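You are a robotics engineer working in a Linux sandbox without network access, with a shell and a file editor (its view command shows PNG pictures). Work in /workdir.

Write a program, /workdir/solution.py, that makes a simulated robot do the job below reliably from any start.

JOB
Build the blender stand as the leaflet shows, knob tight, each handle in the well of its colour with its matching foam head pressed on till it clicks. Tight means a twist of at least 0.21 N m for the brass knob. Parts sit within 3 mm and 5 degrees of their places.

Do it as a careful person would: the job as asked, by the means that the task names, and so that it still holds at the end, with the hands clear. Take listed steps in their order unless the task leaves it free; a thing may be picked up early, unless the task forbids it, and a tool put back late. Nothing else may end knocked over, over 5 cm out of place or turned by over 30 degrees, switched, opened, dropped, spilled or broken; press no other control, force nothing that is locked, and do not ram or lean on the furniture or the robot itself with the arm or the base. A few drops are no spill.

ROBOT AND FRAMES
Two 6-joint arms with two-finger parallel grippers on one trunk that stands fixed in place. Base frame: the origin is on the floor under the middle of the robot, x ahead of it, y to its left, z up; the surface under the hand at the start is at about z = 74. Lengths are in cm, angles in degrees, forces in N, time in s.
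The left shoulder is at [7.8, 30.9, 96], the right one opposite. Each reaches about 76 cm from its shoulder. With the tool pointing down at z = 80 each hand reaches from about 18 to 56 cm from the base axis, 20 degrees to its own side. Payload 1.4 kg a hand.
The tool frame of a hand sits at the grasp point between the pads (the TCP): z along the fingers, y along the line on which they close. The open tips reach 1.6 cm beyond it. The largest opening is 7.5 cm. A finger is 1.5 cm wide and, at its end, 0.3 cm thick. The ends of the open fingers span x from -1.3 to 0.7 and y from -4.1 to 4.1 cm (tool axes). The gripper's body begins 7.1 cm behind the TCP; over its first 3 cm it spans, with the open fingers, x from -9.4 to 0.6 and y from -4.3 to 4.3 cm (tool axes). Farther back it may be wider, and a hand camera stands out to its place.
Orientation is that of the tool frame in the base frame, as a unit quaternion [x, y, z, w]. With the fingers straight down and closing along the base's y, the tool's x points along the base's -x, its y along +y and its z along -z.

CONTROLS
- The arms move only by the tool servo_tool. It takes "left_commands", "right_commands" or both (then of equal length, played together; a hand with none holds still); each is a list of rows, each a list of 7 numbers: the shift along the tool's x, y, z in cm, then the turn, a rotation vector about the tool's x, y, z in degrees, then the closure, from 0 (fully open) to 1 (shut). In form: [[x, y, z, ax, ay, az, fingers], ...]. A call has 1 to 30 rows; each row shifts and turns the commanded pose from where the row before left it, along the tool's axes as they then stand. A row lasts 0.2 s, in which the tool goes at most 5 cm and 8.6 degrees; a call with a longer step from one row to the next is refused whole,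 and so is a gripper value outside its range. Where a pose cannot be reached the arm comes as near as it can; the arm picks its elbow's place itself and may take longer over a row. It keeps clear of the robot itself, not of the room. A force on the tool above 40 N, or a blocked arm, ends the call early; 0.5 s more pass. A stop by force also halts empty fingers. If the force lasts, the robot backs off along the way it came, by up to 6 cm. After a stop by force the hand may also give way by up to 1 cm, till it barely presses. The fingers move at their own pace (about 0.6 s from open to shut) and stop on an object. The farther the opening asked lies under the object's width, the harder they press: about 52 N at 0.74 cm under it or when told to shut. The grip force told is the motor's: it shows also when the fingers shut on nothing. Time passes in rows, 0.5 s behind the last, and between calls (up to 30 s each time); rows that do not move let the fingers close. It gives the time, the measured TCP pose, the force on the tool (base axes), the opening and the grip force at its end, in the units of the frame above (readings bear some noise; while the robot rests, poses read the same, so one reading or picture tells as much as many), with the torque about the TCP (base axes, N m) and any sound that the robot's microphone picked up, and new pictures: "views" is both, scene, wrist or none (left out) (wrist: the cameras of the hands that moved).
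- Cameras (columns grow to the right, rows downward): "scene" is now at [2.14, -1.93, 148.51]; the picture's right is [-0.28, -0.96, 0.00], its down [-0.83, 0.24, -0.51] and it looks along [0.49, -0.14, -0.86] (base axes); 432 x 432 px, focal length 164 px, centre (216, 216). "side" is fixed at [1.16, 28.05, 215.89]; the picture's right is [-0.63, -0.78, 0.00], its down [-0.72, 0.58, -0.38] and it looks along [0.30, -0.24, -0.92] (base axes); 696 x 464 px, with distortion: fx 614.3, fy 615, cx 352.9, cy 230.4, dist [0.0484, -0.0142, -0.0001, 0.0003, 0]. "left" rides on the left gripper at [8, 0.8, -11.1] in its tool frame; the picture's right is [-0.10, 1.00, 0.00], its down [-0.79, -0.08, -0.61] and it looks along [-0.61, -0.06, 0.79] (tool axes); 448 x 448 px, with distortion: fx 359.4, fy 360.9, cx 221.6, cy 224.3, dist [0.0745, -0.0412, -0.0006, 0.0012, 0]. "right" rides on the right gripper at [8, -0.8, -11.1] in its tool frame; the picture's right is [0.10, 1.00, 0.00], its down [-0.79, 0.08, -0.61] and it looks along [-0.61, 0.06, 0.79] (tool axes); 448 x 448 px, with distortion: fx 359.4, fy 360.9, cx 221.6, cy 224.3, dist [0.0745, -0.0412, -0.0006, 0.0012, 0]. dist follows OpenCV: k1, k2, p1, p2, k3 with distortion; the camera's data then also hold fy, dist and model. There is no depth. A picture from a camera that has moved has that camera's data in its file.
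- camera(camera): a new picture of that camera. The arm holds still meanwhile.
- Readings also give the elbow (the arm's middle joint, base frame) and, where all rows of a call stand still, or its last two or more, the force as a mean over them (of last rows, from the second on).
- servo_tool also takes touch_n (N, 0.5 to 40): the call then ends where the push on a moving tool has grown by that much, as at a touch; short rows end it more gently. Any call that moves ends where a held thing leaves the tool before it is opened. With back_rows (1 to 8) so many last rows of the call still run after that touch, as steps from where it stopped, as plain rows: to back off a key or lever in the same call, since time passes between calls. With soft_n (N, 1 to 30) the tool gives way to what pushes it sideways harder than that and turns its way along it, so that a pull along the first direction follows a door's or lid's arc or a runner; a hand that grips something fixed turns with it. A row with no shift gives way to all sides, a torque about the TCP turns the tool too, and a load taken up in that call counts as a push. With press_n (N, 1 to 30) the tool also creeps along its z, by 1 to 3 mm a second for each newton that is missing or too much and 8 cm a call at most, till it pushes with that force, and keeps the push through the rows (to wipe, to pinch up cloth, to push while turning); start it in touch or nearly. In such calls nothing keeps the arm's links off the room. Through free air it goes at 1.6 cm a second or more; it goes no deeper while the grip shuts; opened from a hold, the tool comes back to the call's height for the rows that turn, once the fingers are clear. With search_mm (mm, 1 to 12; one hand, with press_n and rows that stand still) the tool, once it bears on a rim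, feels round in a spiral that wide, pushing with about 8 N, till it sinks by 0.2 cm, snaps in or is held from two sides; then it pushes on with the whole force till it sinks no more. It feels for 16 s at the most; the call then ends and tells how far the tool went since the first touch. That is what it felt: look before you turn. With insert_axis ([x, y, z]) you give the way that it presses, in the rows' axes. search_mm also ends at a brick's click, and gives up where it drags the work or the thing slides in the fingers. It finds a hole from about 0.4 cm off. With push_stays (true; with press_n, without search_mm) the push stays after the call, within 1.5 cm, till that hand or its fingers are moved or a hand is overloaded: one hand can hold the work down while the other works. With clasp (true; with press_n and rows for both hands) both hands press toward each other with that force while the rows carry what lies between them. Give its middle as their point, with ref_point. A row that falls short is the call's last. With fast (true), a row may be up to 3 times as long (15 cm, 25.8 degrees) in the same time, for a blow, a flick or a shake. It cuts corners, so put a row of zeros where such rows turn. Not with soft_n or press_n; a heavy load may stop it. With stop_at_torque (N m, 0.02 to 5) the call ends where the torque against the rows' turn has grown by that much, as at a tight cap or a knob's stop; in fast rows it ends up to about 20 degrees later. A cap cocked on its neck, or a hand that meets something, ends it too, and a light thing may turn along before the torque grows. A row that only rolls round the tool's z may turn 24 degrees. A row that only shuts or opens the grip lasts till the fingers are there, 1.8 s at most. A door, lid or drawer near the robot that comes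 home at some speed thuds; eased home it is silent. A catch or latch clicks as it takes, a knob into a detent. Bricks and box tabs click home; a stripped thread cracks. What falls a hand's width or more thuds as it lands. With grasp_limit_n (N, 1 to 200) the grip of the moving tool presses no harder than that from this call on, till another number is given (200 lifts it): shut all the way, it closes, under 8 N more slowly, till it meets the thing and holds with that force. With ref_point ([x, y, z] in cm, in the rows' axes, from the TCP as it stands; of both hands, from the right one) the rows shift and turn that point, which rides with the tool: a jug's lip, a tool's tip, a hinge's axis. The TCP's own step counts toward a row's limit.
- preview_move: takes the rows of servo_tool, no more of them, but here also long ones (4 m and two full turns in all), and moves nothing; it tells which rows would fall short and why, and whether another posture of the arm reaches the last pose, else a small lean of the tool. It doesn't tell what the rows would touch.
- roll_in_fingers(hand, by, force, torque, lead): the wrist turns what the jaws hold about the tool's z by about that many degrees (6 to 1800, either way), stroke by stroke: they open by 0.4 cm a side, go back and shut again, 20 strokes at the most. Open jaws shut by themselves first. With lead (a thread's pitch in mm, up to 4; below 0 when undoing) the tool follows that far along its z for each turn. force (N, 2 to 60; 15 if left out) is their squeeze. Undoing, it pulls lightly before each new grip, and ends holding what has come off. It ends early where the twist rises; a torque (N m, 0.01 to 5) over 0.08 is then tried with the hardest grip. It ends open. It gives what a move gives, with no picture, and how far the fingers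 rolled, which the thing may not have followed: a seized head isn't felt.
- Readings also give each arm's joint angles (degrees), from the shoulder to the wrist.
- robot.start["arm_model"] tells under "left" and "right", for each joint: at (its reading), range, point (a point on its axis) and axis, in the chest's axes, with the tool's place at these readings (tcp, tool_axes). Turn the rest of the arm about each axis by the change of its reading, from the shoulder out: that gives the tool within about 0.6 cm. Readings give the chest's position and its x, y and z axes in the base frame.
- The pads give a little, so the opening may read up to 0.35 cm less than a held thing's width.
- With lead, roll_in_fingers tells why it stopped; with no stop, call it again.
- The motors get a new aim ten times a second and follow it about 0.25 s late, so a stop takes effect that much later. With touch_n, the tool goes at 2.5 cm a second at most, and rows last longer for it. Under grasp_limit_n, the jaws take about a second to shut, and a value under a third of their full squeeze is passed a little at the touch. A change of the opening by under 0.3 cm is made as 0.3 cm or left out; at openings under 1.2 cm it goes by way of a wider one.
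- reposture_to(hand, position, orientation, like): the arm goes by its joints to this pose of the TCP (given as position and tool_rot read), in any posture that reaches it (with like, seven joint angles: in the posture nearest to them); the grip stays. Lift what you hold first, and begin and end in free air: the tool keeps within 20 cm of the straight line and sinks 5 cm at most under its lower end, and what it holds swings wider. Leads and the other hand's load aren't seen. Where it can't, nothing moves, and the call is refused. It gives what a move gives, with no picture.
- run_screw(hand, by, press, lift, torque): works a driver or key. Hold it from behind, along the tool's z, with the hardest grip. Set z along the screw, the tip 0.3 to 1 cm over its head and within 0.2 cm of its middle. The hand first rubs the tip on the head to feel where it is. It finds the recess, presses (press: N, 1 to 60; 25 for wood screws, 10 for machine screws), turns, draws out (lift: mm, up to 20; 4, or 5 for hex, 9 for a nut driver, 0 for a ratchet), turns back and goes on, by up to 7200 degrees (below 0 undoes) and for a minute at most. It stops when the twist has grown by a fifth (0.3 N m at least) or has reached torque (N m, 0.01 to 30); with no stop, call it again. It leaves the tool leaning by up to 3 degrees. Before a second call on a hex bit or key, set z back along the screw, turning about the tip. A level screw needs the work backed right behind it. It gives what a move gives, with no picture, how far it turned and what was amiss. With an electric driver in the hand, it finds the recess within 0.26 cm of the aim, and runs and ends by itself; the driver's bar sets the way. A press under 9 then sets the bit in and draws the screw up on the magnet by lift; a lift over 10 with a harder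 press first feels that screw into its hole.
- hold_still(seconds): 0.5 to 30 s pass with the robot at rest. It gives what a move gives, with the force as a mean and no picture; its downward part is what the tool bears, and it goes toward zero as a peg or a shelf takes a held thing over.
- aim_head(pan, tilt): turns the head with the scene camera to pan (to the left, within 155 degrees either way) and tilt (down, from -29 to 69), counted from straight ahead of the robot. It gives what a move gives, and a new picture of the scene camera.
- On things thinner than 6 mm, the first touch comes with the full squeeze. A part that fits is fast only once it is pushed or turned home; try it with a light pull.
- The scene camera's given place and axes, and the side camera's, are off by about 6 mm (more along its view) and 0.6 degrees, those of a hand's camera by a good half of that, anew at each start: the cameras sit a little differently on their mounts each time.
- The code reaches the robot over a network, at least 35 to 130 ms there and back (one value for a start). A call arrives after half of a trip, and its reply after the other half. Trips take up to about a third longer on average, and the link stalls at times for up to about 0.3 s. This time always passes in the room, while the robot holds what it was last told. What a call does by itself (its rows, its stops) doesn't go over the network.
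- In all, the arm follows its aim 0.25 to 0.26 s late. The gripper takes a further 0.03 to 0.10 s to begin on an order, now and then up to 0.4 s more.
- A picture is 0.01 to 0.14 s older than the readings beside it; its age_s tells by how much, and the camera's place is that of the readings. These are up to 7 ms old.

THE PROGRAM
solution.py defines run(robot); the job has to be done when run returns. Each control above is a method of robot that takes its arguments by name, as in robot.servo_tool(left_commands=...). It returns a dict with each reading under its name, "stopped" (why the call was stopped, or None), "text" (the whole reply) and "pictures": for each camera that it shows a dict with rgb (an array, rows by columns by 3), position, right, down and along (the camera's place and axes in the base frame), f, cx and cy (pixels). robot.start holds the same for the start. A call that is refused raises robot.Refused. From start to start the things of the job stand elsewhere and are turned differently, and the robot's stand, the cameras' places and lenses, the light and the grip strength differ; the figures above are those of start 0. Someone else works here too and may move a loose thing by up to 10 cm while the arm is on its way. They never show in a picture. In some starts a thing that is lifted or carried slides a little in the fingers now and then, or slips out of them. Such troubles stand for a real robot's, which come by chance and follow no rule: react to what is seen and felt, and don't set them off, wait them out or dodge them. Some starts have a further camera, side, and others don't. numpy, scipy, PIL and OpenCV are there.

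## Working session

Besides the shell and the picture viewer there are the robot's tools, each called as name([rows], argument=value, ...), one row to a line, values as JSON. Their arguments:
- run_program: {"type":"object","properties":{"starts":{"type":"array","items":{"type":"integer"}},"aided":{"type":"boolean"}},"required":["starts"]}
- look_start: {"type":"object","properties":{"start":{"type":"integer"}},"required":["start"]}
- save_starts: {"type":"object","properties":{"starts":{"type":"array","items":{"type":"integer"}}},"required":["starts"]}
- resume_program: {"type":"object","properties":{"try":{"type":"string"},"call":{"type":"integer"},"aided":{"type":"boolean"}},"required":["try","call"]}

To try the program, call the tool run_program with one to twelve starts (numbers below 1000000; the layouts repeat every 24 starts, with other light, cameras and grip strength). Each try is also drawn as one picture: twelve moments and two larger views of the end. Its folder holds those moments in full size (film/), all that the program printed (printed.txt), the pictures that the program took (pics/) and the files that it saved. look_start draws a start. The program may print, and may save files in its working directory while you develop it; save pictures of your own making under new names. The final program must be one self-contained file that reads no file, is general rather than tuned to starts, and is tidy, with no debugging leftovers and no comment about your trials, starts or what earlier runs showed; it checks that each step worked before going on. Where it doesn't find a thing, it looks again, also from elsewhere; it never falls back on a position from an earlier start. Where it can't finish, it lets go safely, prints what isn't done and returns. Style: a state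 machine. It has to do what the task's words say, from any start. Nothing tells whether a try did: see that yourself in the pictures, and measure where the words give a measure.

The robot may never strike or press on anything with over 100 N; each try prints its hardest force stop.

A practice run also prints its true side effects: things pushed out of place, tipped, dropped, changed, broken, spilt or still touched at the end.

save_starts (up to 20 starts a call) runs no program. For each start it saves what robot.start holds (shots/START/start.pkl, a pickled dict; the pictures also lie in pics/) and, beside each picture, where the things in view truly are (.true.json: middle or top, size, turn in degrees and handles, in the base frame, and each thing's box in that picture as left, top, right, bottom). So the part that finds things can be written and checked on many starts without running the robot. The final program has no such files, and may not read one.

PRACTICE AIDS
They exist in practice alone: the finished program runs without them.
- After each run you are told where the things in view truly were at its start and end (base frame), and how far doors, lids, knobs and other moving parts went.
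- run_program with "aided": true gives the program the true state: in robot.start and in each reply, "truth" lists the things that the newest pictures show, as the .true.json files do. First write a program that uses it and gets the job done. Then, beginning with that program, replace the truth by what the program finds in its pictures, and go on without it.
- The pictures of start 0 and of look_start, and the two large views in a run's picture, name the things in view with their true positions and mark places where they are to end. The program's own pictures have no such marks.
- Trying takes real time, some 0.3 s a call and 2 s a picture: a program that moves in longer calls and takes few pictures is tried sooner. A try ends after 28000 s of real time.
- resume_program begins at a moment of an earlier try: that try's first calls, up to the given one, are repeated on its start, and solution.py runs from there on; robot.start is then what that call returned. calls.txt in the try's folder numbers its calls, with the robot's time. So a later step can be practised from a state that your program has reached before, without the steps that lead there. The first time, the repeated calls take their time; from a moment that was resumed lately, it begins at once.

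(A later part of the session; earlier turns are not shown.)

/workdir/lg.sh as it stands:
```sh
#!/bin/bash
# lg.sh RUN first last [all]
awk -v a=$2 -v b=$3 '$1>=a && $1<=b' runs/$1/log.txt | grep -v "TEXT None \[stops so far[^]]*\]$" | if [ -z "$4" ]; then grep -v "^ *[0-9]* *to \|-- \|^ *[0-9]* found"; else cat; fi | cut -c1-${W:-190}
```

```bash
cd /workdir && W=200 ./lg.sh 022_start90 1085 1200 | head -60; cd dev; python3 t41.py 022_start90 1132 1143
```

```text
1086   sight: change [0.00 -0.13 -0.02 -0.17 -0.15 0.51] share 0.80 117 at [0.09 -0.22 4.97 -0.41 -0.09 0.57] [0.10 0.10]
1110 check red handle [-0.02 0.09 -0.10] slope 0.90 yaw -15.36 share 0.75 95 sz 0.01 [0.10 0.10]
1115 inspect teal handle [30.80 0.32 75.18] slope 0.62 yaw 0.01 share 0.93 113 like 0.82 [0.61 0.62 0.68] [1.75 1.75 1.75]
1115 pick right cost 0.03 angles [50.89 21.62 115.20 18.78 0.51 0.74] tilt 24.40
1119 hover [-0.16 -0.24 -0.01] share 0.79 68
1125 grasp: miss [-0.10 -0.07 0.08 0.27 0.21 0.15] gap 2.45 of 2.50 force [-3.02 -3.29 2.85] moved [0.02 0.02 0.02 -0.07 0.03 0.03] sag [-0.29 0.12 0.24 -0.59 0.05 -0.20]
1127 held [0.33 0.47 -0.16 2.34 -2.11 0.06] share 0.81 73 gap 2.45
1127 put True [51.16 -2.98 76.15] slope 0.00 angles [31.33 50.09 64.51 43.62 3.38 9.43] tilt 22.03
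1128 observer -63.84 [-21.57 16.55 12.68]
1132   sight: change [0.02 -0.28 -0.13 -0.67 0.09 0.13] share 0.82 125 at [0.16 -0.14 5.64 -0.50 -0.27 -0.14] [4.00 0.10]
1136   sight: change [0.10 0.01 0.15 0.17 -0.24 -0.55] share 0.80 121 at [0.13 0.07 5.31 0.42 -0.46 -0.49] [4.00 0.10]
1140   PECK 1
1143   sight: change [-0.20 -0.39 -0.00 -2.75 2.05 1.29] share 0.85 130 at [-0.28 -0.37 5.32 -2.57 1.93 1.62] [4.00 0.10]
1150   PECK 2
1153   sight: change [-0.70 -0.74 0.06 -6.16 5.84 0.61] share 0.87 139 at [-0.62 -0.68 5.21 -6.14 5.85 0.43] [4.00 0.10]
1158   PECK 3
1161   sight: change [-0.38 -0.46 -0.06 -3.33 3.04 1.40] share 0.87 141 at [-0.41 -0.56 5.20 -3.48 3.00 1.22] [4.00 0.10]
1161 PRINT Trouble: the teal handle or the stand has shifted.
1162 put False [33.06 -1.96 74.80] slope 0.00 angles [46.57 13.59 133.72 -6.03 0.53 1.58] tilt 38.72
1181 inspect teal handle [32.73 -1.82 75.20] slope 0.45 yaw -0.00 share 0.83 102 like 0.81 [0.72 0.45 0.46 55.26 85.17] [1.62 1.64 1.64 0.89 0.98]
1181 pick right cost 0.03 angles [46.45 20.17 117.54 16.97 0.34 1.44] tilt 25.32
1184 hover [0.03 0.02 -0.13] share 0.80 70
1190 grasp: miss [0.02 -0.02 -0.01 -0.08 -0.03 -0.13] gap 2.41 of 2.50 force [-3.74 -4.31 1.99] moved [-0.01 0.03 0.07 0.02 0.12 -0.01] sag [-0.41 0.28 0.01 -0.38 -0.07 0.04]
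1192 held [0.03 0.18 -0.21 -0.26 0.70 0.62] share 0.85 79 gap 2.41
1192 put True [51.16 -2.98 76.15] slope 0.00 angles [31.82 46.95 71.07 36.95 5.21 10.20] tilt 25.53
1193 observer -62.24 [-23.73 18.21 13.95]
1197   sight: change [-0.25 -0.23 0.01 0.06 0.27 0.04] share 0.80 114 at [-0.20 -0.16 5.91 0.07 0.17 -0.24] [0.10 0.10]
1132 plate [44.98 -2.57] -3.849986956917603 disc rel [-0.03  0.03 -0.01  0.02  0.12 -1.29] [4.0, 0.1]
  anchor step [0. 0. 0. 0. 0. 0.]
  anchor step [ 0.18  0.05 -0.02  0.04 -0.87  0.12]
1143 plate [44.98 -2.57] -3.849986956917603 disc rel [-0.03  0.04 -0.01 -0.01  0.09 -1.01] [4.0, 0.1]
  anchor step [0. 0. 0. 0. 0. 0.]
  anchor step [ 0.12  0.02 -0.03 -0.01 -0.69  0.11]
```

View /workdir/v/show.png

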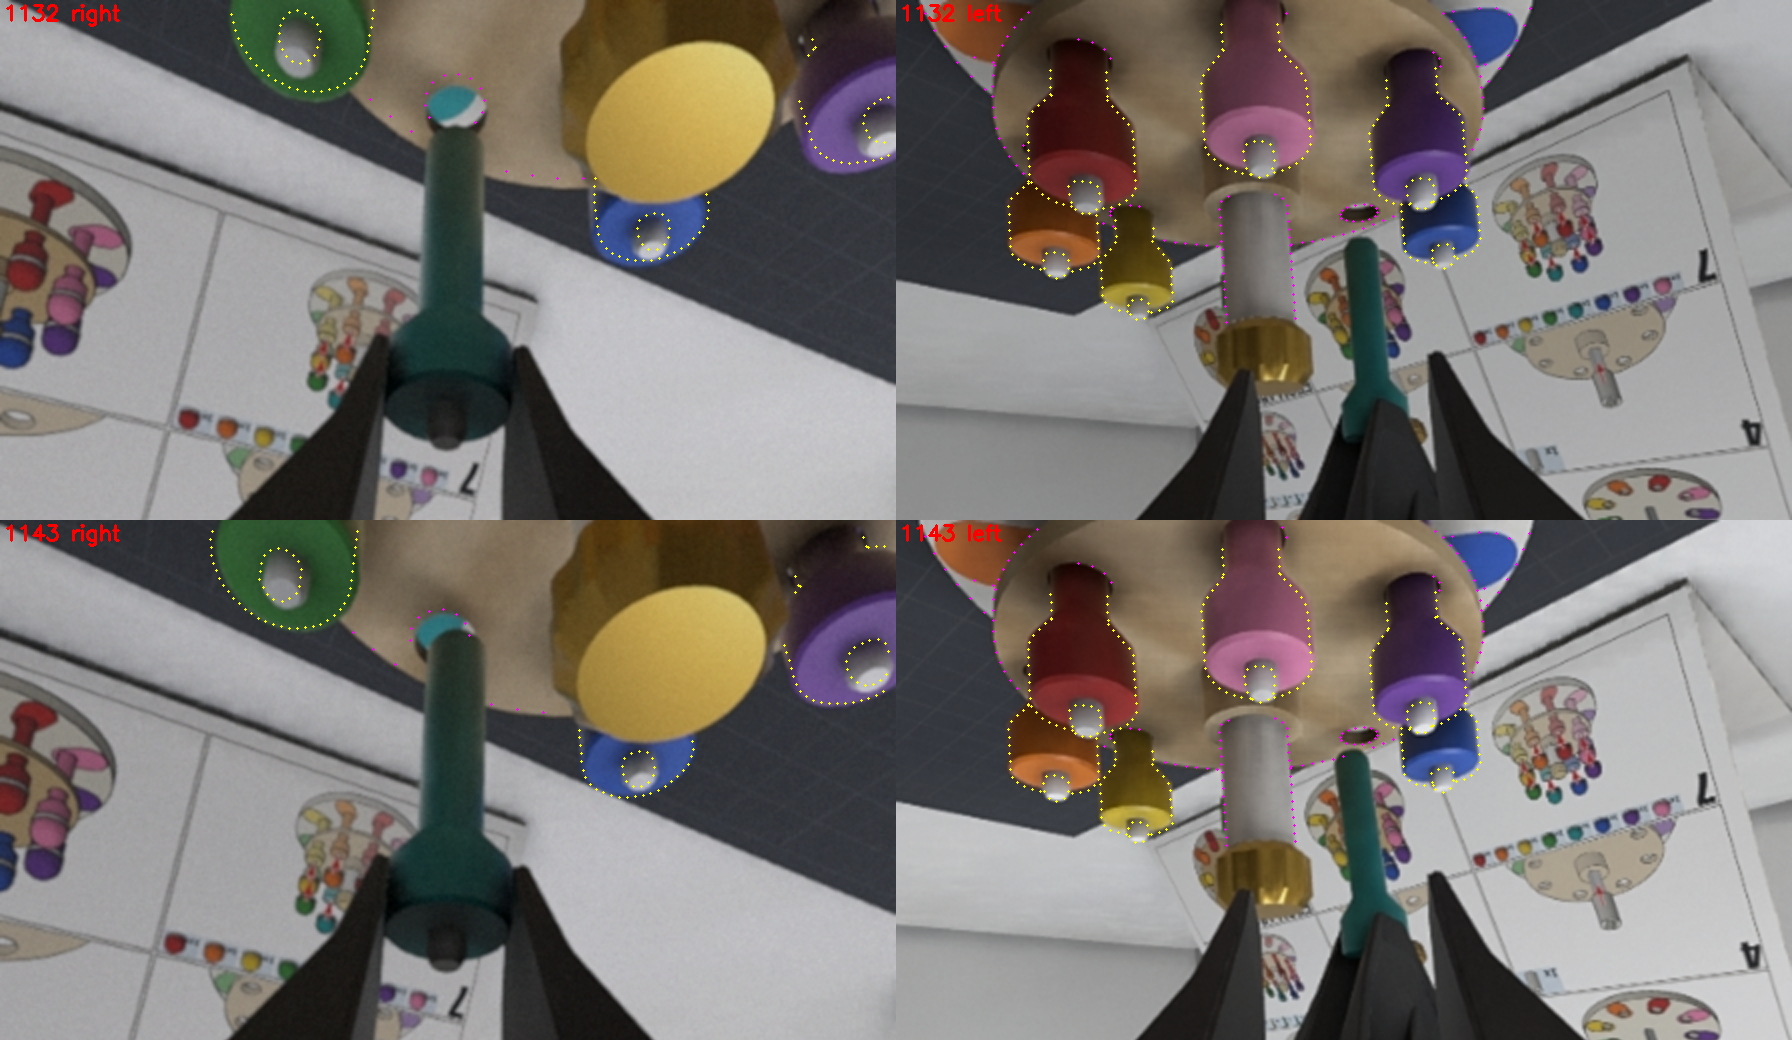

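```bash
cd /workdir && W=200 ./lg.sh 022_start90 700 790 | head -40; grep -n "PRINT" runs/022_start78/log.txt; W=200 ./lg.sh 022_start78 509 570 | head -30; cat /tmp/an3.txt | tail -3
```

```text
 710   wring [0 -0.12 0.00 0.23 0.23 0.24 0.39 0.34 0.37 0.35 0.41 0.41] drag 0.15 F [1.07 -2.81 16.45] turned 4.53 miss [0.27 0.07 0.52 -0.69 0.49 -2.40]
 714   stand moved [-0.04 -0.12 0.00 -0.00 0.00 -4.17] 0.82 106
 714 check knob [-0.01 -0.03 0.08] slope 0.09 yaw -20.22 share 0.80 85 sz 0.02 [0.10 4.00]
 718 inspect teal handle [25.29 23.66 74.81] slope 0.01 yaw 0.00 share 0.83 95 like 0.68 [0.01 0.01 0.01 47.55 91.12] [1.51 1.51 1.51 0.96 1.07]
 718 pick right cost 0.53 angles [70.25 55.02 61.23 33.73 0.13 0.22] tilt 30.01
 723 hover [0.41 0.45 -0.49] share 0.58 49
 729 grasp: miss [-0.34 -0.04 -0.33 -0.04 -0.50 0.20] gap 2.41 of 2.50 force [2.54 7.33 1.36] moved [-0.08 -0.07 0.04 0.05 -0.33 0.07] sag [-0.37 0.01 -0.02 -0.09 -0.28 -0.35]
 731   slid? [0.87 2.49 0.71 23.07 -8.44 0.14] 0.39 30 was 0.60 64
 731   slid? [1.08 3.24 0.86 26.14 -8.41 0.02] 0.34 25 was 0.60 64
 731 held [-0.31 -0.88 0.50 -8.48 2.88 -0.07] share 0.60 64 gap 2.41
 731 put True [51.18 -3.15 76.15] slope 0.00 angles [23.22 48.93 72.54 37.92 -33.61 -55.73] tilt 38.79
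 732 observer -111.66 [-23.44 9.71 9.23]
 737   slid? [0.22 0.47 0.08 8.83 -2.17 0.14] 0.56 80 was 0.60 85
 737   slid? [0.22 0.46 0.16 8.89 -2.27 0.24] 0.61 87 was 0.60 85
 737   sight: change [0.21 0.45 0.17 8.67 -2.09 0.16] share 0.60 85 at [0.18 0.45 5.92 8.78 -2.20 0.38] [0.10 0.10]
 737 PRINT Trouble: the teal handle or the stand has shifted.
 739   slid? [0.35 1.25 -0.19 10.89 -3.85 0.30] 0.70 66 was 0.57 58
 739   slid? [0.31 1.10 -0.05 9.03 -3.22 0.09] 0.70 65 was 0.57 58
 739 held [0.03 0.18 -0.01 -1.75 0.00 -0.34] share 0.57 58 gap 2.41
 739 put True [51.18 -3.15 76.15] slope 0.00 angles [25.30 53.78 61.41 50.05 -28.23 -61.56] tilt 31.57
 741 observer -116.69 [-26.04 10.79 10.26]
 746   sight: change [-0.16 -0.05 0.68 3.35 0.00 0.03] share 0.85 110 at [-0.10 -0.08 6.56 3.26 0.01 -0.03] [0.10 0.10]
 746 PRINT Trouble: the teal handle or the stand has shifted.
 747 put False [30.68 0.46 74.80] slope 0.00 angles [51.80 22.69 120.95 7.98 2.16 0.88] tilt 28.45
 765 inspect blue handle [39.18 12.03 74.81] slope 0.00 yaw -0.00 share 0.94 87 like 0.67 [0.00 0.00 0.00 0.00 94.52] [1.61 1.60 1.60 1.59 0.77]
 765 pick left cost 0.23 angles [-28.21 15.93 126.36 7.72 0.90 1.55] tilt 30.00
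 768 hover [-0.28 0.16 0.04] share 0.81 68
 774 grasp: miss [0.02 0.07 0.00 -0.02 0.14 -0.21] gap 2.45 of 2.50 force [-4.33 2.09 1.38] moved [-0.06 -0.03 0.01 -0.04 0.02 0.06] sag [0.09 -0.12 -0.04 -0.09 -0.13 0.02]
 776 held [0.07 -0.20 -0.07 -0.36 -0.77 0.05] share 0.86 83 gap 2.45
 776 put True [49.74 1.37 76.15] slope 0.00 angles [-30.57 44.93 75.58 33.47 13.90 26.35] tilt 29.27
 777 observer 85.53 [-23.44 -9.71 9.23]
 781   sight: change [-0.01 0.04 0.13 -0.02 1.03 -1.34] share 0.87 123 at [-0.02 0.02 5.73 0.05 1.35 -1.12] [0.10 0.10]
 785   sight: change [0.02 -0.05 -0.06 0.13 -0.13 -2.17] share 0.81 117 at [0.03 0.07 4.81 0.25 -0.20 -1.95] [0.10 0.10]
283: 533 PRINT Trouble: the teal handle or the stand has shifted.
1179:1409 PRINT The stand is built.
 509   stand moved [-0.03 0.02 -0.00 0.00 0.00 -1.38] 0.88 99
 509 check knob [-0.01 -0.04 0.08] slope 0.34 yaw 15.01 share 0.73 78 sz 0.02 [4.00 0.10]
 514 inspect teal handle [41.32 26.24 74.86] slope 5.55 yaw 0.42 share 0.90 86 like 0.62 [0.01 0.01 0.01 5.55 105.08] [1.45 1.47 1.46 1.52 1.11]
 514 pick right cost 4.87 angles [57.99 60.62 65.63 -2.54 4.12 7.69] tilt 56.38
 519 hover [0.68 0.13 -0.26] share 0.49 35
 525 grasp: miss [0.05 0.06 0.07 -0.17 0.00 0.08] gap 2.47 of 2.50 force [-5.34 -7.39 2.27] moved [-0.02 -0.04 0.01 0.04 -0.01 -0.00] sag [-0.07 -0.05 0.04 -0.05 -0.14 0.07]
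 527 held [0.30 -0.09 0.55 -0.49 -2.62 -0.60] share 0.73 85 gap 2.47
 527 put True [62.14 -1.21 76.13] slope 0.00 angles [17.53 62.79 57.64 15.31 -43.55 -32.74] tilt 58.73
 528 observer -103.91 [-21.97 12.69 9.23]
 533   sight: change [-0.03 0.11 0.27 3.57 -2.05 -4.23] share 0.92 163 at [-0.04 0.11 5.99 3.45 -1.96 -4.38] [0.10 0.10]
 533 PRINT Trouble: the teal handle or the stand has shifted.
 535 held [0.06 0.01 -0.12 0.59 0.06 -0.32] share 0.87 101 gap 2.46
 535 put True [62.14 -1.21 76.13] slope 0.00 angles [18.93 64.87 50.94 23.26 -39.26 -34.63] tilt 54.20
 537 observer -103.67 [-21.97 12.69 9.23]
 542   sight: change [-0.09 -0.08 0.02 -0.08 -0.12 1.64] share 0.92 156 at [-0.17 -0.08 5.64 -0.02 0.03 1.61] [0.10 0.10]
 546   sight: change [0.07 -0.08 0.09 0.21 0.18 -0.64] share 0.84 138 at [0.09 -0.05 5.11 0.32 0.13 -0.82] [0.10 0.10]
 570 check teal handle [0.04 0.07 -0.03] slope 0.50 yaw 15.02 share 0.87 96 sz 0.01 [0.10 0.10]
```

```bash
cd /workdir && ls && wc -l src/*.py && cat /tmp/an3.txt | tail -30 && ls an/ && ps aux | grep python | head
```

```text
an
build.py
dev
dhov.pkl
k16.pkl
k17.pkl
lg.sh
mont.py
pics
runs
shots
solution.py
src
src016
src017
src019
src022
start0
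sv
up.py
v
   195 src/a_geom.py
   134 src/b_view.py
   188 src/c_fit.py
    31 src/d_hand.py
   178 src/e_parts.py
   181 src/f_bench.py
   204 src/g_find.py
   127 src/g_measure.py
   287 src/h_arm.py
   289 src/i_plan.py
   145 src/j_scout.py
   254 src/j_seat.py
   308 src/k_job.py
  2521 total
Trouble: the orange handle isn't in its place.
The stand is built.
022_start95 67 1287
022_start77.pkl
022_start78.pkl
022_start78.s.pkl
022_start79.pkl
022_start79.s.pkl
022_start80.pkl
022_start80.s.pkl
022_start81.pkl
022_start85.pkl
022_start85.s.pkl
022_start87.pkl
022_start90.pkl
022_start90.s.pkl
022_start91.pkl
022_start92.pkl
022_start92.s.pkl
022_start93.pkl
022_start93.s.pkl
022_start95.l.pkl
022_start95.pkl
022_start95.s.pkl
agent    16751  0.0  0.1   5260  4144 ?        S    03:21   0:00 sh -c for s in 95 90 80 85 92 93 78 79 77 81 87 91; do python3 an2.py 022_start$s; done
agent    17018  0.0  0.0   4320  2664 ?        S    03:36   0:00 grep python
```

```bash
cd /workdir && cat src/a_geom.py src/b_view.py src/c_fit.py
```

```text
"""Builds the blender stand: spacer, disc, sleeve and knob on the post, then the handles, then their foam heads.

Lengths are in cm and angles in degrees. Poses are 4 x 4 matrices in the robot's base frame.
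"""
import copy
import itertools
import math
from collections import Counter, namedtuple

import cv2
import numpy as np
from scipy.optimize import least_squares, minimize
from scipy.spatial import ConvexHull
from scipy.spatial.distance import cdist
from scipy.spatial.transform import Rotation

# ---------------------------------------------------------------------------------------------- geometry

X, Y, Z = np.eye(3)


def unit(v):
    v = np.asarray(v, float)
    return v / np.maximum(np.linalg.norm(v, axis=-1, keepdims=True), 1e-12)


def turn(vector):
    """Rotation matrices for rotation vectors in degrees."""
    v = np.radians(np.asarray(vector, float))
    angle = np.linalg.norm(v, axis=-1)[..., None, None]
    x, y, z = np.moveaxis(unit(v), -1, 0)
    k = np.stack([0 * x, -z, y, z, 0 * x, -x, -y, x, 0 * x], -1).reshape(v.shape[:-1] + (3, 3))
    return np.eye(3) + np.sin(angle) * k + (1 - np.cos(angle)) * (k @ k)


def about(axis, angle):
    return turn(np.asarray(angle, float)[..., None] * axis)


def turn_of(matrix):
    return np.degrees(Rotation.from_matrix(matrix).as_rotvec())


def angle_between(a, b):
    return math.degrees(math.atan2(np.linalg.norm(np.cross(a, b)), np.dot(a, b)))


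def swing(a, b):
    """The smallest rotation that takes direction a to direction b."""
    axis = np.cross(a, b)
    if np.linalg.norm(axis) < 1e-9:
        axis = np.cross(a, X if abs(unit(a)[0]) < 0.9 else Y)
    return about(unit(axis), angle_between(a, b))


def pose(position=(0, 0, 0), rotation=np.eye(3)):
    position, rotation = np.asarray(position, float), np.asarray(rotation, float)
    out = np.zeros(np.broadcast_shapes(position.shape[:-1], rotation.shape[:-2]) + (4, 4))
    out[..., :3, :3], out[..., :3, 3], out[..., 3, 3] = rotation, position, 1
    return out


def inverse(t):
    rotation = np.swapaxes(t[..., :3, :3], -1, -2)
    return pose(-(rotation @ t[..., :3, 3:])[..., 0], rotation)


def apply(t, points):
    return np.asarray(points, float) @ np.swapaxes(t[..., :3, :3], -1, -2) + (
        t[..., None, :3, 3] if t.ndim > 2 else t[:3, 3])


def shifted(t, shift):
    out = np.array(t)
    out[..., :3, 3] += shift
    return out


def nudged(t, step):
    """The pose after a shift and a turn along its own axes."""
    return t @ pose(step[:3], turn(step[3:6]))


def step_to(a, b):
    d = inverse(a) @ b
    return np.r_[d[:3, 3], turn_of(d[:3, :3])]


def heading(v):
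    return math.degrees(math.atan2(v[1], v[0]))


def slope_of(place):
    return angle_between(place[:3, 2], Z)


def wrap(angle, period=360.0):
    return (angle + period / 2) % period - period / 2


def from_edge(aside, above):
    """The distance from a block, given the distances from its side and from its top; negative within it."""
    return np.hypot(np.maximum(aside, 0), np.maximum(above, 0)) + np.minimum(np.maximum(aside, above), 0)


def nearest_rotation(matrix):
    u, _, v = np.linalg.svd(matrix)
    return u @ v


DOWN = np.diag([-1.0, 1.0, -1.0])


def attitude(yaw, tilt):
    """Tool orientation: facing toward yaw, the fingers tilted forward from straight down."""
    return about(Z, yaw) @ about(Y, -np.asarray(tilt, float)) @ DOWN


# ---------------------------------------------------------------------------------------------- kinematics

HANDS = ("left", "right")
SIDE = {"left": 1.0, "right": -1.0}
SHOULDER_OFFSET, UPPER_ARM, FOREARM, WRIST_DROP = 2.0, 26.4, np.array([24.5, 6.0]), 7.4
WRIST_IN_TOOL = np.array([-4.4, 0.0, -16.63])


class Kinematics:
    """One arm. Its six angles are counted alike for both arms: yaw, three pitches, side bend and roll."""

    def __init__(self, hand, model):
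        self.root = np.array([6.0, 30.0 * SIDE[hand], 96.0])
        self.sign = np.array([-SIDE[hand], 1, 1, 1, -SIDE[hand], -SIDE[hand]])
        self.limits = np.sort([self.from_reading(end) for end in np.transpose(model["range"])], axis=0)

    def from_reading(self, angles):
        return (np.array(angles, float)[[0, 1, 3, 4, 5, 6]] - [0, 0, 0, 0, 90, 0]) * self.sign

    def chain(self, q):
        """The tool's pose, and a point and the axis of each joint."""
        q = np.asarray(q, float)
        r1 = about(Z, q[..., 0])
        r2 = r1 @ about(Y, q[..., 1])
        r3 = r2 @ about(Y, q[..., 2] - 90)
        r4 = r3 @ about(Y, q[..., 3] - 90)
        r5 = r4 @ about(X, -q[..., 4])
        r6 = r5 @ about(Z, -q[..., 5]) @ DOWN
        shoulder = self.root + r1 @ (SHOULDER_OFFSET * X)
        elbow = shoulder + r2 @ (UPPER_ARM * Z)
        bend = elbow + r3 @ (FOREARM[0] * X + FOREARM[1] * Z)
        wrist = bend - r4 @ (WRIST_DROP * Z)
        points = np.stack([self.root + 0 * shoulder, shoulder, elbow, bend, wrist, wrist], -2)
        axes = np.stack([r1 @ Z, r1 @ Y, r1 @ Y, r1 @ Y, -r4 @ X, -r5 @ Z], -2)
        return pose(wrist - r6 @ WRIST_IN_TOOL, r6), points, axes

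    def forward(self, q):
        return self.chain(q)[0]

    def slopes(self, q, tip=(0, 0, 0)):
        """The tool's pose, and how a point of it shifts and how it turns for a degree of each joint."""
        tool, points, axes = self.chain(q)
        return tool, np.c_[np.radians(np.cross(axes, apply(tool, tip) - points)), axes].T

    def sharpened(self, q, position, rotation):
        """Joint angles from their rounded readings and the rounded pose of the tool."""
        tool, slopes = self.slopes(q)
        weights = np.repeat([10.0, 0.8], 3)
        misses = np.r_[position - tool[:3, 3], turn_of(rotation @ tool[:3, :3].T)] * weights
        return q + np.linalg.lstsq(np.r_[slopes * weights[:, None], np.eye(6)], np.r_[misses, np.zeros(6)], None)[0]

    def solve(self, tool):
        """Joint angles for tool poses, and their margin: degrees from the joints' ends, or the like from full reach."""
        wrist = tool[..., :3, 3] + tool[..., :3, :3] @ WRIST_IN_TOOL - self.root
        yaw = np.degrees(np.arctan2(wrist[..., 1], wrist[..., 0]))
        m = about(Z, -yaw) @ tool[..., :3, :3] @ DOWN
        pitch = np.arctan2(m[..., 0, 2], m[..., 2, 2])
        side = np.degrees(np.arcsin(np.clip(m[..., 1, 2], -1, 1)))
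        roll = -np.degrees(np.arctan2(m[..., 1, 0], m[..., 1, 1]))
        out = np.hypot(wrist[..., 0], wrist[..., 1]) + WRIST_DROP * np.sin(pitch) - SHOULDER_OFFSET
        up = wrist[..., 2] + WRIST_DROP * np.cos(pitch)
        forearm = np.linalg.norm(FOREARM)
        cosine = (out ** 2 + up ** 2 - UPPER_ARM ** 2 - forearm ** 2) / (2 * UPPER_ARM * forearm)
        fold = np.arccos(np.clip(cosine, -1, 1))
        lift = np.degrees(np.arctan2(out, up) - np.arctan2(forearm * np.sin(fold), UPPER_ARM + forearm * np.cos(fold)))
        elbow = np.degrees(fold + math.atan2(FOREARM[1], FOREARM[0]))
        q = np.stack([yaw, lift, elbow, np.degrees(pitch) + 180 - lift - elbow, side, roll], -1)
        reserve = UPPER_ARM + forearm - np.hypot(out, up)
        return q, np.minimum(np.minimum(q - self.limits[0], self.limits[1] - q).min(-1), 4 * (reserve - 0.45))

    def nearest(self, tools, tip):
        """The same, with the tool leaning outward about a tip by as little as brings it within reach."""
        tips = apply(tools, [tip])[:, 0]
        rotations = about(unit(np.cross(tips - self.root, Z)), np.arange(0, 15, 0.5)[:, None]) @ tools[:, :3, :3]
        angles, margins = self.solve(pose(tips - rotations @ tip, rotations))
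        best = np.minimum(margins, -0.5).argmax(0), np.arange(len(tools))
        return angles[best], margins[best]


# ---------------------------------------------------------------------------------------------- pictures

COLOURS = ("teal", "blue", "purple", "pink", "red", "orange", "yellow", "green")  # the wells, counter-clockwise
MATERIALS = {  # hue, its spread, least and most saturation
    "teal": (181, 22, 0.35, 2), "blue": (224, 18, 0.35, 2), "purple": (271, 22, 0.3, 2), "pink": (333, 17, 0.2, 2),
    "red": (361, 11, 0.35, 2), "orange": (23, 10, 0.55, 2), "yellow": (49, 10, 0.5, 2), "green": (118, 26, 0.3, 2),
    "wood": (34, 11, 0.16, 0.56), "brass": (40, 8, 0.47, 2), "shining brass": (40, 12, 0.25, 2)}


def ramp(value, low, high):
    return np.clip((value - low) / (high - low), 0, 1)


class View:
    """A picture with its camera. The pose has the picture's right, its down and the line of sight as axes."""

    def __init__(self, picture, gain=(1, 1, 1)):
        self.rgb, self.gain = np.asarray(picture["rgb"], np.uint8), np.asarray(gain, np.float32)
        self.size = np.array(self.rgb.shape[1::-1])
        axes = np.array([picture["right"], picture["down"], picture["along"]], float).T
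        self.pose = pose(picture["position"], nearest_rotation(axes))
        self.focal = np.array([picture["f"], picture.get("fy", picture["f"])], float)
        self.centre = np.array([picture["cx"], picture["cy"]], float)
        self.dist = np.array(picture.get("dist", np.zeros(5)), float)
        self.masks, self.hands, self.free = {}, [], np.full(self.rgb.shape[:2], 255, np.uint8)

    @property
    def eye(self):
        return self.pose[:3, 3]

    def project(self, points):
        p = (np.asarray(points, float) - self.eye) @ self.pose[:3, :3]
        x, y = np.moveaxis(np.clip(p[..., :2] / np.maximum(p[..., 2:], 0.1), -1.6, 1.6), -1, 0)
        k1, k2, p1, p2, k3 = self.dist
        r = np.minimum(x * x + y * y, 1.5)
        radial = 1 + r * (k1 + r * (k2 + r * k3))
        bent = np.stack([x * radial + 2 * p1 * x * y + p2 * (r + 2 * x * x),
                         y * radial + p1 * (r + 2 * y * y) + 2 * p2 * x * y], -1)
        return bent * self.focal + self.centre

    def rays(self, pixels):
        flat = ((np.asarray(pixels, float) - self.centre) / self.focal).reshape(-1, 1, 2)
        straight = cv2.undistortPoints(flat, np.eye(3), self.dist).reshape(-1, 2)
        return unit(np.c_[straight, np.ones(len(straight))] @ self.pose[:3, :3].T)

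    def on_level(self, pixels, height):
        rays = self.rays(pixels)
        return self.eye + rays * ((height - self.eye[2]) / np.minimum(rays[:, 2], -1e-3))[:, None]

    def shows(self, pixels, border=3):
        return ((pixels >= border) & (pixels <= self.size - 1 - border)).all(-1)

    def colours(self, pixels):
        return sample(self.rgb, pixels, cv2.INTER_CUBIC) * 255 * self.gain

    def hsv(self):
        return np.moveaxis(cv2.cvtColor(cv2.GaussianBlur(self.rgb * self.gain, (0, 0), 0.7), cv2.COLOR_RGB2HSV), -1, 0)

    def mask(self, kind):
        """How much each pixel looks like a material."""
        if kind not in self.masks:
            self.masks[kind] = as_bytes(self.likeness(kind))
        return self.masks[kind]

    def likeness(self, kind):
        if kind == "bright":
            return self.rgb @ self.gain / (3 * 255)
        hue, saturation, value = self.hsv()
        if kind == "value":
            return value / 255
        if kind in ("white", "trim"):
            return np.maximum(ramp(saturation, 0.3, 0.18), ramp(value, 60, 40))
        if kind == "drawing":
            return cv2.GaussianBlur(ramp(saturation * value, 12, 40), (0, 0), 1.5)
        middle, width, least, most = MATERIALS[kind]
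        vivid = np.maximum(ramp(saturation * value, 7, 17), ramp(saturation, 0.6, 0.8) * ramp(value, 4, 9))
        return (ramp(abs(wrap(hue - middle)), width + 3, width - 3) * ramp(saturation, least - 0.06, least + 0.06)
                * ramp(saturation, most + 0.06, most - 0.06) * vivid)

    def cover(self, shapes, border=4):
        """Notes which pixels are hidden by shapes in front of the camera."""
        free = np.full_like(self.free, 255)
        for shape, place in shapes:
            for piece, _, pixels in shape.outlines(self, place):
                if (apply(place, piece.middle) - self.eye) @ self.pose[:3, 2] > 2:
                    cv2.fillConvexPoly(free, np.rint(pixels).astype(np.int32), 0)
        self.free = np.minimum(self.free, cv2.erode(free, np.ones((2 * border + 1,) * 2, np.uint8)))

    def without(self, shapes):
        """The same picture with some more shapes left out."""
        view = copy.copy(self)
        view.cover(shapes, 2)
        return view


def as_bytes(shares):
    return np.rint(255 * np.clip(shares, 0, 1)).astype(np.uint8)


def sample(image, pixels, smooth=cv2.INTER_LINEAR):
    """The values of an image of bytes at some pixels, from 0 to 1."""
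    pixels = np.asarray(pixels, np.float32)
    grid = pixels.reshape(-1, pixels.shape[-2], 2)
    out = cv2.remap(image, grid[..., 0], grid[..., 1], smooth, borderMode=cv2.BORDER_CONSTANT)
    return out.reshape(pixels.shape[:-1] + image.shape[2:]) / np.float32(255)


def level_grid(low, high, height, step):
    x, y = np.meshgrid(np.arange(low[0], high[0], step), np.arange(low[1], high[1], step), indexing="ij")
    return np.stack([x, y, 0 * x + height], -1)


TABLE_TOP, MAT_TOP, PLATE_TOP, DISC_TOP = 74.0, 74.8, 76.6, 80.6


def spot_plate(view, low, high):
    """Rough pose of the base plate within a rectangle, from the ring of its colours, and how well they match."""
    step, reach = 0.4, 20
    grid = level_grid(np.subtract(low, reach * step), np.add(high, reach * step), PLATE_TOP, step)
    pixels = view.project(grid)
    fields = [cv2.GaussianBlur(sample(view.mask(colour), pixels), (0, 0), 1.5) for colour in COLOURS]
    rows, columns = np.array(grid.shape[:2]) - 2 * reach
    best = (0.0, None)
    for yaw in np.arange(0, 360, 4.0):
        score = 0
        for k, field in enumerate(fields):
            i, j = np.rint(about(Z, yaw + 45 * k)[:2, 0] * 7.8 / step).astype(int) + reach
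            score = score + field[i:i + rows, j:j + columns]
        i, j = np.unravel_index(score.argmax(), score.shape)
        if score[i, j] > best[0]:
            best = (float(score[i, j]), pose(grid[i + reach, j + reach], about(Z, yaw)))
    return best[1], best[0]


# ---------------------------------------------------------------------------------------------- shapes and fitting

Curve = namedtuple("Curve", "points outward facing kind contrast")
Fit = namedtuple("Fit", "pose share count spread")


class Piece:
    """A convex solid of one material."""

    def __init__(self, corners, kind=None):
        self.corners, self.kind = np.asarray(corners, float), kind
        self.planes = np.unique(ConvexHull(self.corners).equations.round(4), axis=0)
        self.middle = self.corners.mean(0)
        self.radius = np.linalg.norm(self.corners - self.middle, axis=1).max()

    def distance(self, points):
        """About how far points lie outside it; never more than they do."""
        return (points @ self.planes[:, :3].T + self.planes[:, 3]).max(-1)

    def crossed(self, eye, points, grow=0.0):
        """Whether the lines from the eye to the points pass through it."""
        out = np.zeros(len(points), bool)
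        near = np.linalg.norm(np.cross(unit(points - eye), self.middle - eye), axis=1) < self.radius + 2 * abs(grow)
        if near.any():
            start = self.planes[:, :3] @ eye + self.planes[:, 3] - grow
            slope = (points[near] - eye) @ self.planes[:, :3].T
            share = -start / np.where(abs(slope) < 1e-9, 1e-9, slope)
            out[near] = np.where(slope < 0, share, 0).max(1) < np.minimum(np.where(slope >= 0, share, 1).min(1), 1)
        return out


def ring(radius, height, count=32, centre=(0, 0)):
    angles = np.arange(count) * 2 * np.pi / count
    return np.c_[centre[0] + radius * np.cos(angles), centre[1] + radius * np.sin(angles), np.full(count, height)]


def lathed(profile, kind=None, count=32):
    return Piece(np.vstack([ring(radius, height, count) for radius, height in profile]), kind)


def block(low, high, kind=None):
    return Piece([[x, y, z] for x in (low[0], high[0]) for y in (low[1], high[1]) for z in (low[2], high[2])], kind)


def circle(radius, height, kind, count, centre=(0, 0), hole=False, contrast=0.9, facing=1):
    outward = ring(-1.0 if hole else 1.0, 0.0, count)
    return Curve(ring(radius, height, count, centre), outward, facing * Z, kind, contrast)


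class Shape:
    """A thing in its own frame, z up from its foot: convex pieces, and edges that lie on its flat faces."""

    def __init__(self, pieces=(), curves=(), sheen=0.0):
        self.pieces, self.curves, self.sheen = list(pieces), list(curves), sheen

    def __add__(self, other):
        return Shape(self.pieces + other.pieces, self.curves + other.curves)

    def placed(self, place):
        rotation = place[:3, :3]
        return Shape([Piece(apply(place, piece.corners), piece.kind) for piece in self.pieces],
                     [curve._replace(points=apply(place, curve.points), outward=curve.outward @ rotation.T,
                                     facing=rotation @ curve.facing) for curve in self.curves])

    def hides(self, place, eye, points, grow):
        back = inverse(place)
        eye, points = apply(back, eye), apply(back, points)
        return np.any([piece.crossed(eye, points, grow) for piece in self.pieces] + [np.zeros(len(points), bool)], 0)

    def outlines(self, view, place):
        """For each piece its outline in a picture: the corners on it and their pixels."""
        for piece in self.pieces:
            pixels = view.project(apply(place, piece.corners))
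            order = cv2.convexHull(pixels.astype(np.float32), returnPoints=False)[:, 0]
            yield piece, piece.corners[order], pixels[order]

    def marks(self, view, place, hiders=(), gap=4.0):
        """Points on the edges that a picture should show: place, outward direction, material and contrast."""
        eye = apply(inverse(place), view.eye)
        groups = []
        for piece, corners, pixels in self.outlines(view, place):
            sides = np.roll(pixels, -1, 0) - pixels
            ends = np.cumsum(np.linalg.norm(sides, axis=1))
            if piece.kind is None or ends[-1] < 4 * gap:
                continue
            spots = np.linspace(0, ends[-1], min(int(ends[-1] / gap), 120), endpoint=False) + 0.01
            i = np.searchsorted(ends, spots)
            share = 1 - (ends[i] - spots) / np.linalg.norm(sides[i], axis=1)
            along = (np.roll(corners, -1, 0) - corners)[i]
            points = corners[i] + along * share[:, None]
            outward = unit(np.cross(along, points - eye))
            outward *= np.sign(((points - piece.middle) * outward).sum(1))[:, None]
            beyond = eye + (points + 0.06 * outward - eye) * 2
            keep = np.ones(len(points), bool)
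            for other in self.pieces:
                if other is not piece:
                    keep &= ~other.crossed(eye, beyond if other.kind == piece.kind else points, -0.01)
            groups.append((points[keep], outward[keep], piece.kind, 0.0 if piece.kind in ("white", "trim") else 0.9))
        for curve in self.curves:
            sight = unit(eye - curve.points)
            keep = (sight @ curve.facing > 0.15) & ~self.hides(pose(), eye, curve.points + 0.03 * curve.facing, 0)
            outward = unit(np.cross(np.cross(curve.facing, curve.outward), sight))
            outward *= np.sign((outward * curve.outward).sum(1))[:, None]
            groups.append((curve.points[keep], outward[keep], curve.kind, curve.contrast))
        for points, outward, kind, contrast in groups:
            world = apply(place, points)
            keep = view.shows(view.project(world))
            for shape, where in hiders:
                keep[keep] = ~shape.hides(where, view.eye, world[keep], 0.12)
            if keep.any():
                yield points[keep], outward[keep], kind, contrast


def find_edges(view, pixels, normals, kind, contrast, span, sheen=0.0):
    """Along each normal the offset of a material's likeliest edge, whether there is one, and whether the material shows.

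    A glossy flank mirrors what is round it, so its own colour may begin as many pixels within as sheen says, or lack.
    """
    steps = np.arange(-span - 2.5, span + 2.6, 0.5)
    line = pixels[:, None] + normals[:, None] * steps[:, None]
    colour = view.colours(line)
    likeness = sample(view.mask(kind), line)
    change = np.linalg.norm(colour[:, 4:] + colour[:, 3:-1] - colour[:, 1:-3] - colour[:, :-4], axis=2) / 2
    before, strength, after = change[:, 1:-3], change[:, 2:-2], change[:, 3:-1]
    inside, outside, offsets = likeness[:, :-8], likeness[:, 8:], steps[4:-4]
    for share in (0.25, 0.5, 0.75, 1.0) if sheen else ():
        deeper = sample(view.mask(kind), line[:, :-8] - normals[:, None] * share * sheen)
        inside = np.maximum(inside, deeper * (1 - 0.3 * share))
    match = ramp(inside - outside, 0, 0.1) if kind == "bright" else inside * (1 - contrast * outside)
    match = np.maximum(match, 0.3 * (sheen > 0))
    score = (np.sqrt(np.minimum(strength, 60)) * match * (strength >= before) * (strength >= after)
             * np.exp(-0.5 * (offsets / span) ** 2))
    at = np.arange(len(pixels)), score.argmax(1)
    bend = np.minimum(before[at] - 2 * strength[at] + after[at], -1e-6)
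    offset = offsets[at[1]] + np.clip(0.25 * (before[at] - after[at]) / bend, -0.3, 0.3)
    return offset, (score[at] > 0) & (match[at] > 0.25) & (strength[at] > 7), (inside.max(1) > 0.25) | (sheen == 0)


def fit(sights, shape, start, pivot, sigma, spans=(7, 4, 2.5, 2), slack=0.05):
    """Moves a shape from its start pose till its edges lie on those in the pictures.

    Each sight is a view with the things that may hide the shape in it; each picture may be off by slack pixels.
    The shape shifts and turns along the pivot's axes, and sigma says how far it is expected to. The result tells
    what share of its edges was found, and the covariance of the step. White trim counts only in narrow searches.
    """
    sigma, local = np.r_[sigma, np.repeat(np.ones(len(sights)) * slack, 2)], inverse(pivot) @ start
    x = np.zeros(len(sigma))
    for span in spans:
        place, found, expected, coloured = nudged(pivot, x) @ local, [], 0, []
        for k, (view, hiders) in enumerate(sights):
            groups = [(np.zeros((0, 3)), np.zeros((0, 2)), np.zeros((0, 2)))]
            for points, outward, kind, contrast in shape.marks(view, place, hiders):
                if kind == "trim" and span > 3:
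                    continue
                pixels = view.project(apply(place, points))
                normals = unit(view.project(apply(place, points + 0.01 * outward)) - pixels)
                pixels = pixels + x[6 + 2 * k:8 + 2 * k]
                sheen = shape.sheen * view.focal[0] / np.linalg.norm(place[:3, 3] - view.eye)
                offset, ok, shows = find_edges(view, pixels, normals, kind, contrast, span, sheen)
                expected += len(points)
                coloured += list(shows[ok])
                groups.append((points[ok], normals[ok], (pixels + normals * offset[:, None])[ok]))
            found.append((view, *map(np.vstack, zip(*groups))))
        if sum(len(points) for _, points, _, _ in found) < 6:
            return Fit(start, 0.0, 0, np.diag(sigma[:6] ** 2))

        def misses(x):
            moved = nudged(pivot, x) @ local
            return np.concatenate([((view.project(apply(moved, points)) + shift - edges) * normals).sum(1)
                                   for (view, points, normals, edges), shift in zip(found, x[6:].reshape(-1, 2))])

        for scale in (0.6, 0.4, 0.25, 0.2):
            error = misses(x)
            slope = np.array([(misses(x + 1e-3 * e) - error) / 1e-3 for e in np.eye(len(x))]).T
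            weight = 1.5 / (1 + (error / (scale * span + 0.1)) ** 2)
            info = slope.T @ (slope * weight[:, None]) + np.diag(sigma ** -2)
            x = x - np.linalg.solve(info, slope.T @ (weight * error) + x / sigma ** 2)
        error = misses(x)
    count = int(min((abs(error) < 1.1).sum(), 2 * (abs(error[coloured]) < 1.1).sum()))
    return Fit(nudged(pivot, x) @ local, count / expected, count, np.linalg.inv(info)[:6, :6])


def refit(sights, shape, start, pivot, sigma, slack=0.05):
    """The better of a narrow and a wide search."""
    fits = [fit(sights, shape, start, pivot, sigma, spans, slack) for spans in ((6, 3, 2), (15, 9, 5, 3, 2))]
    return max(fits, key=lambda found: found.count)
```

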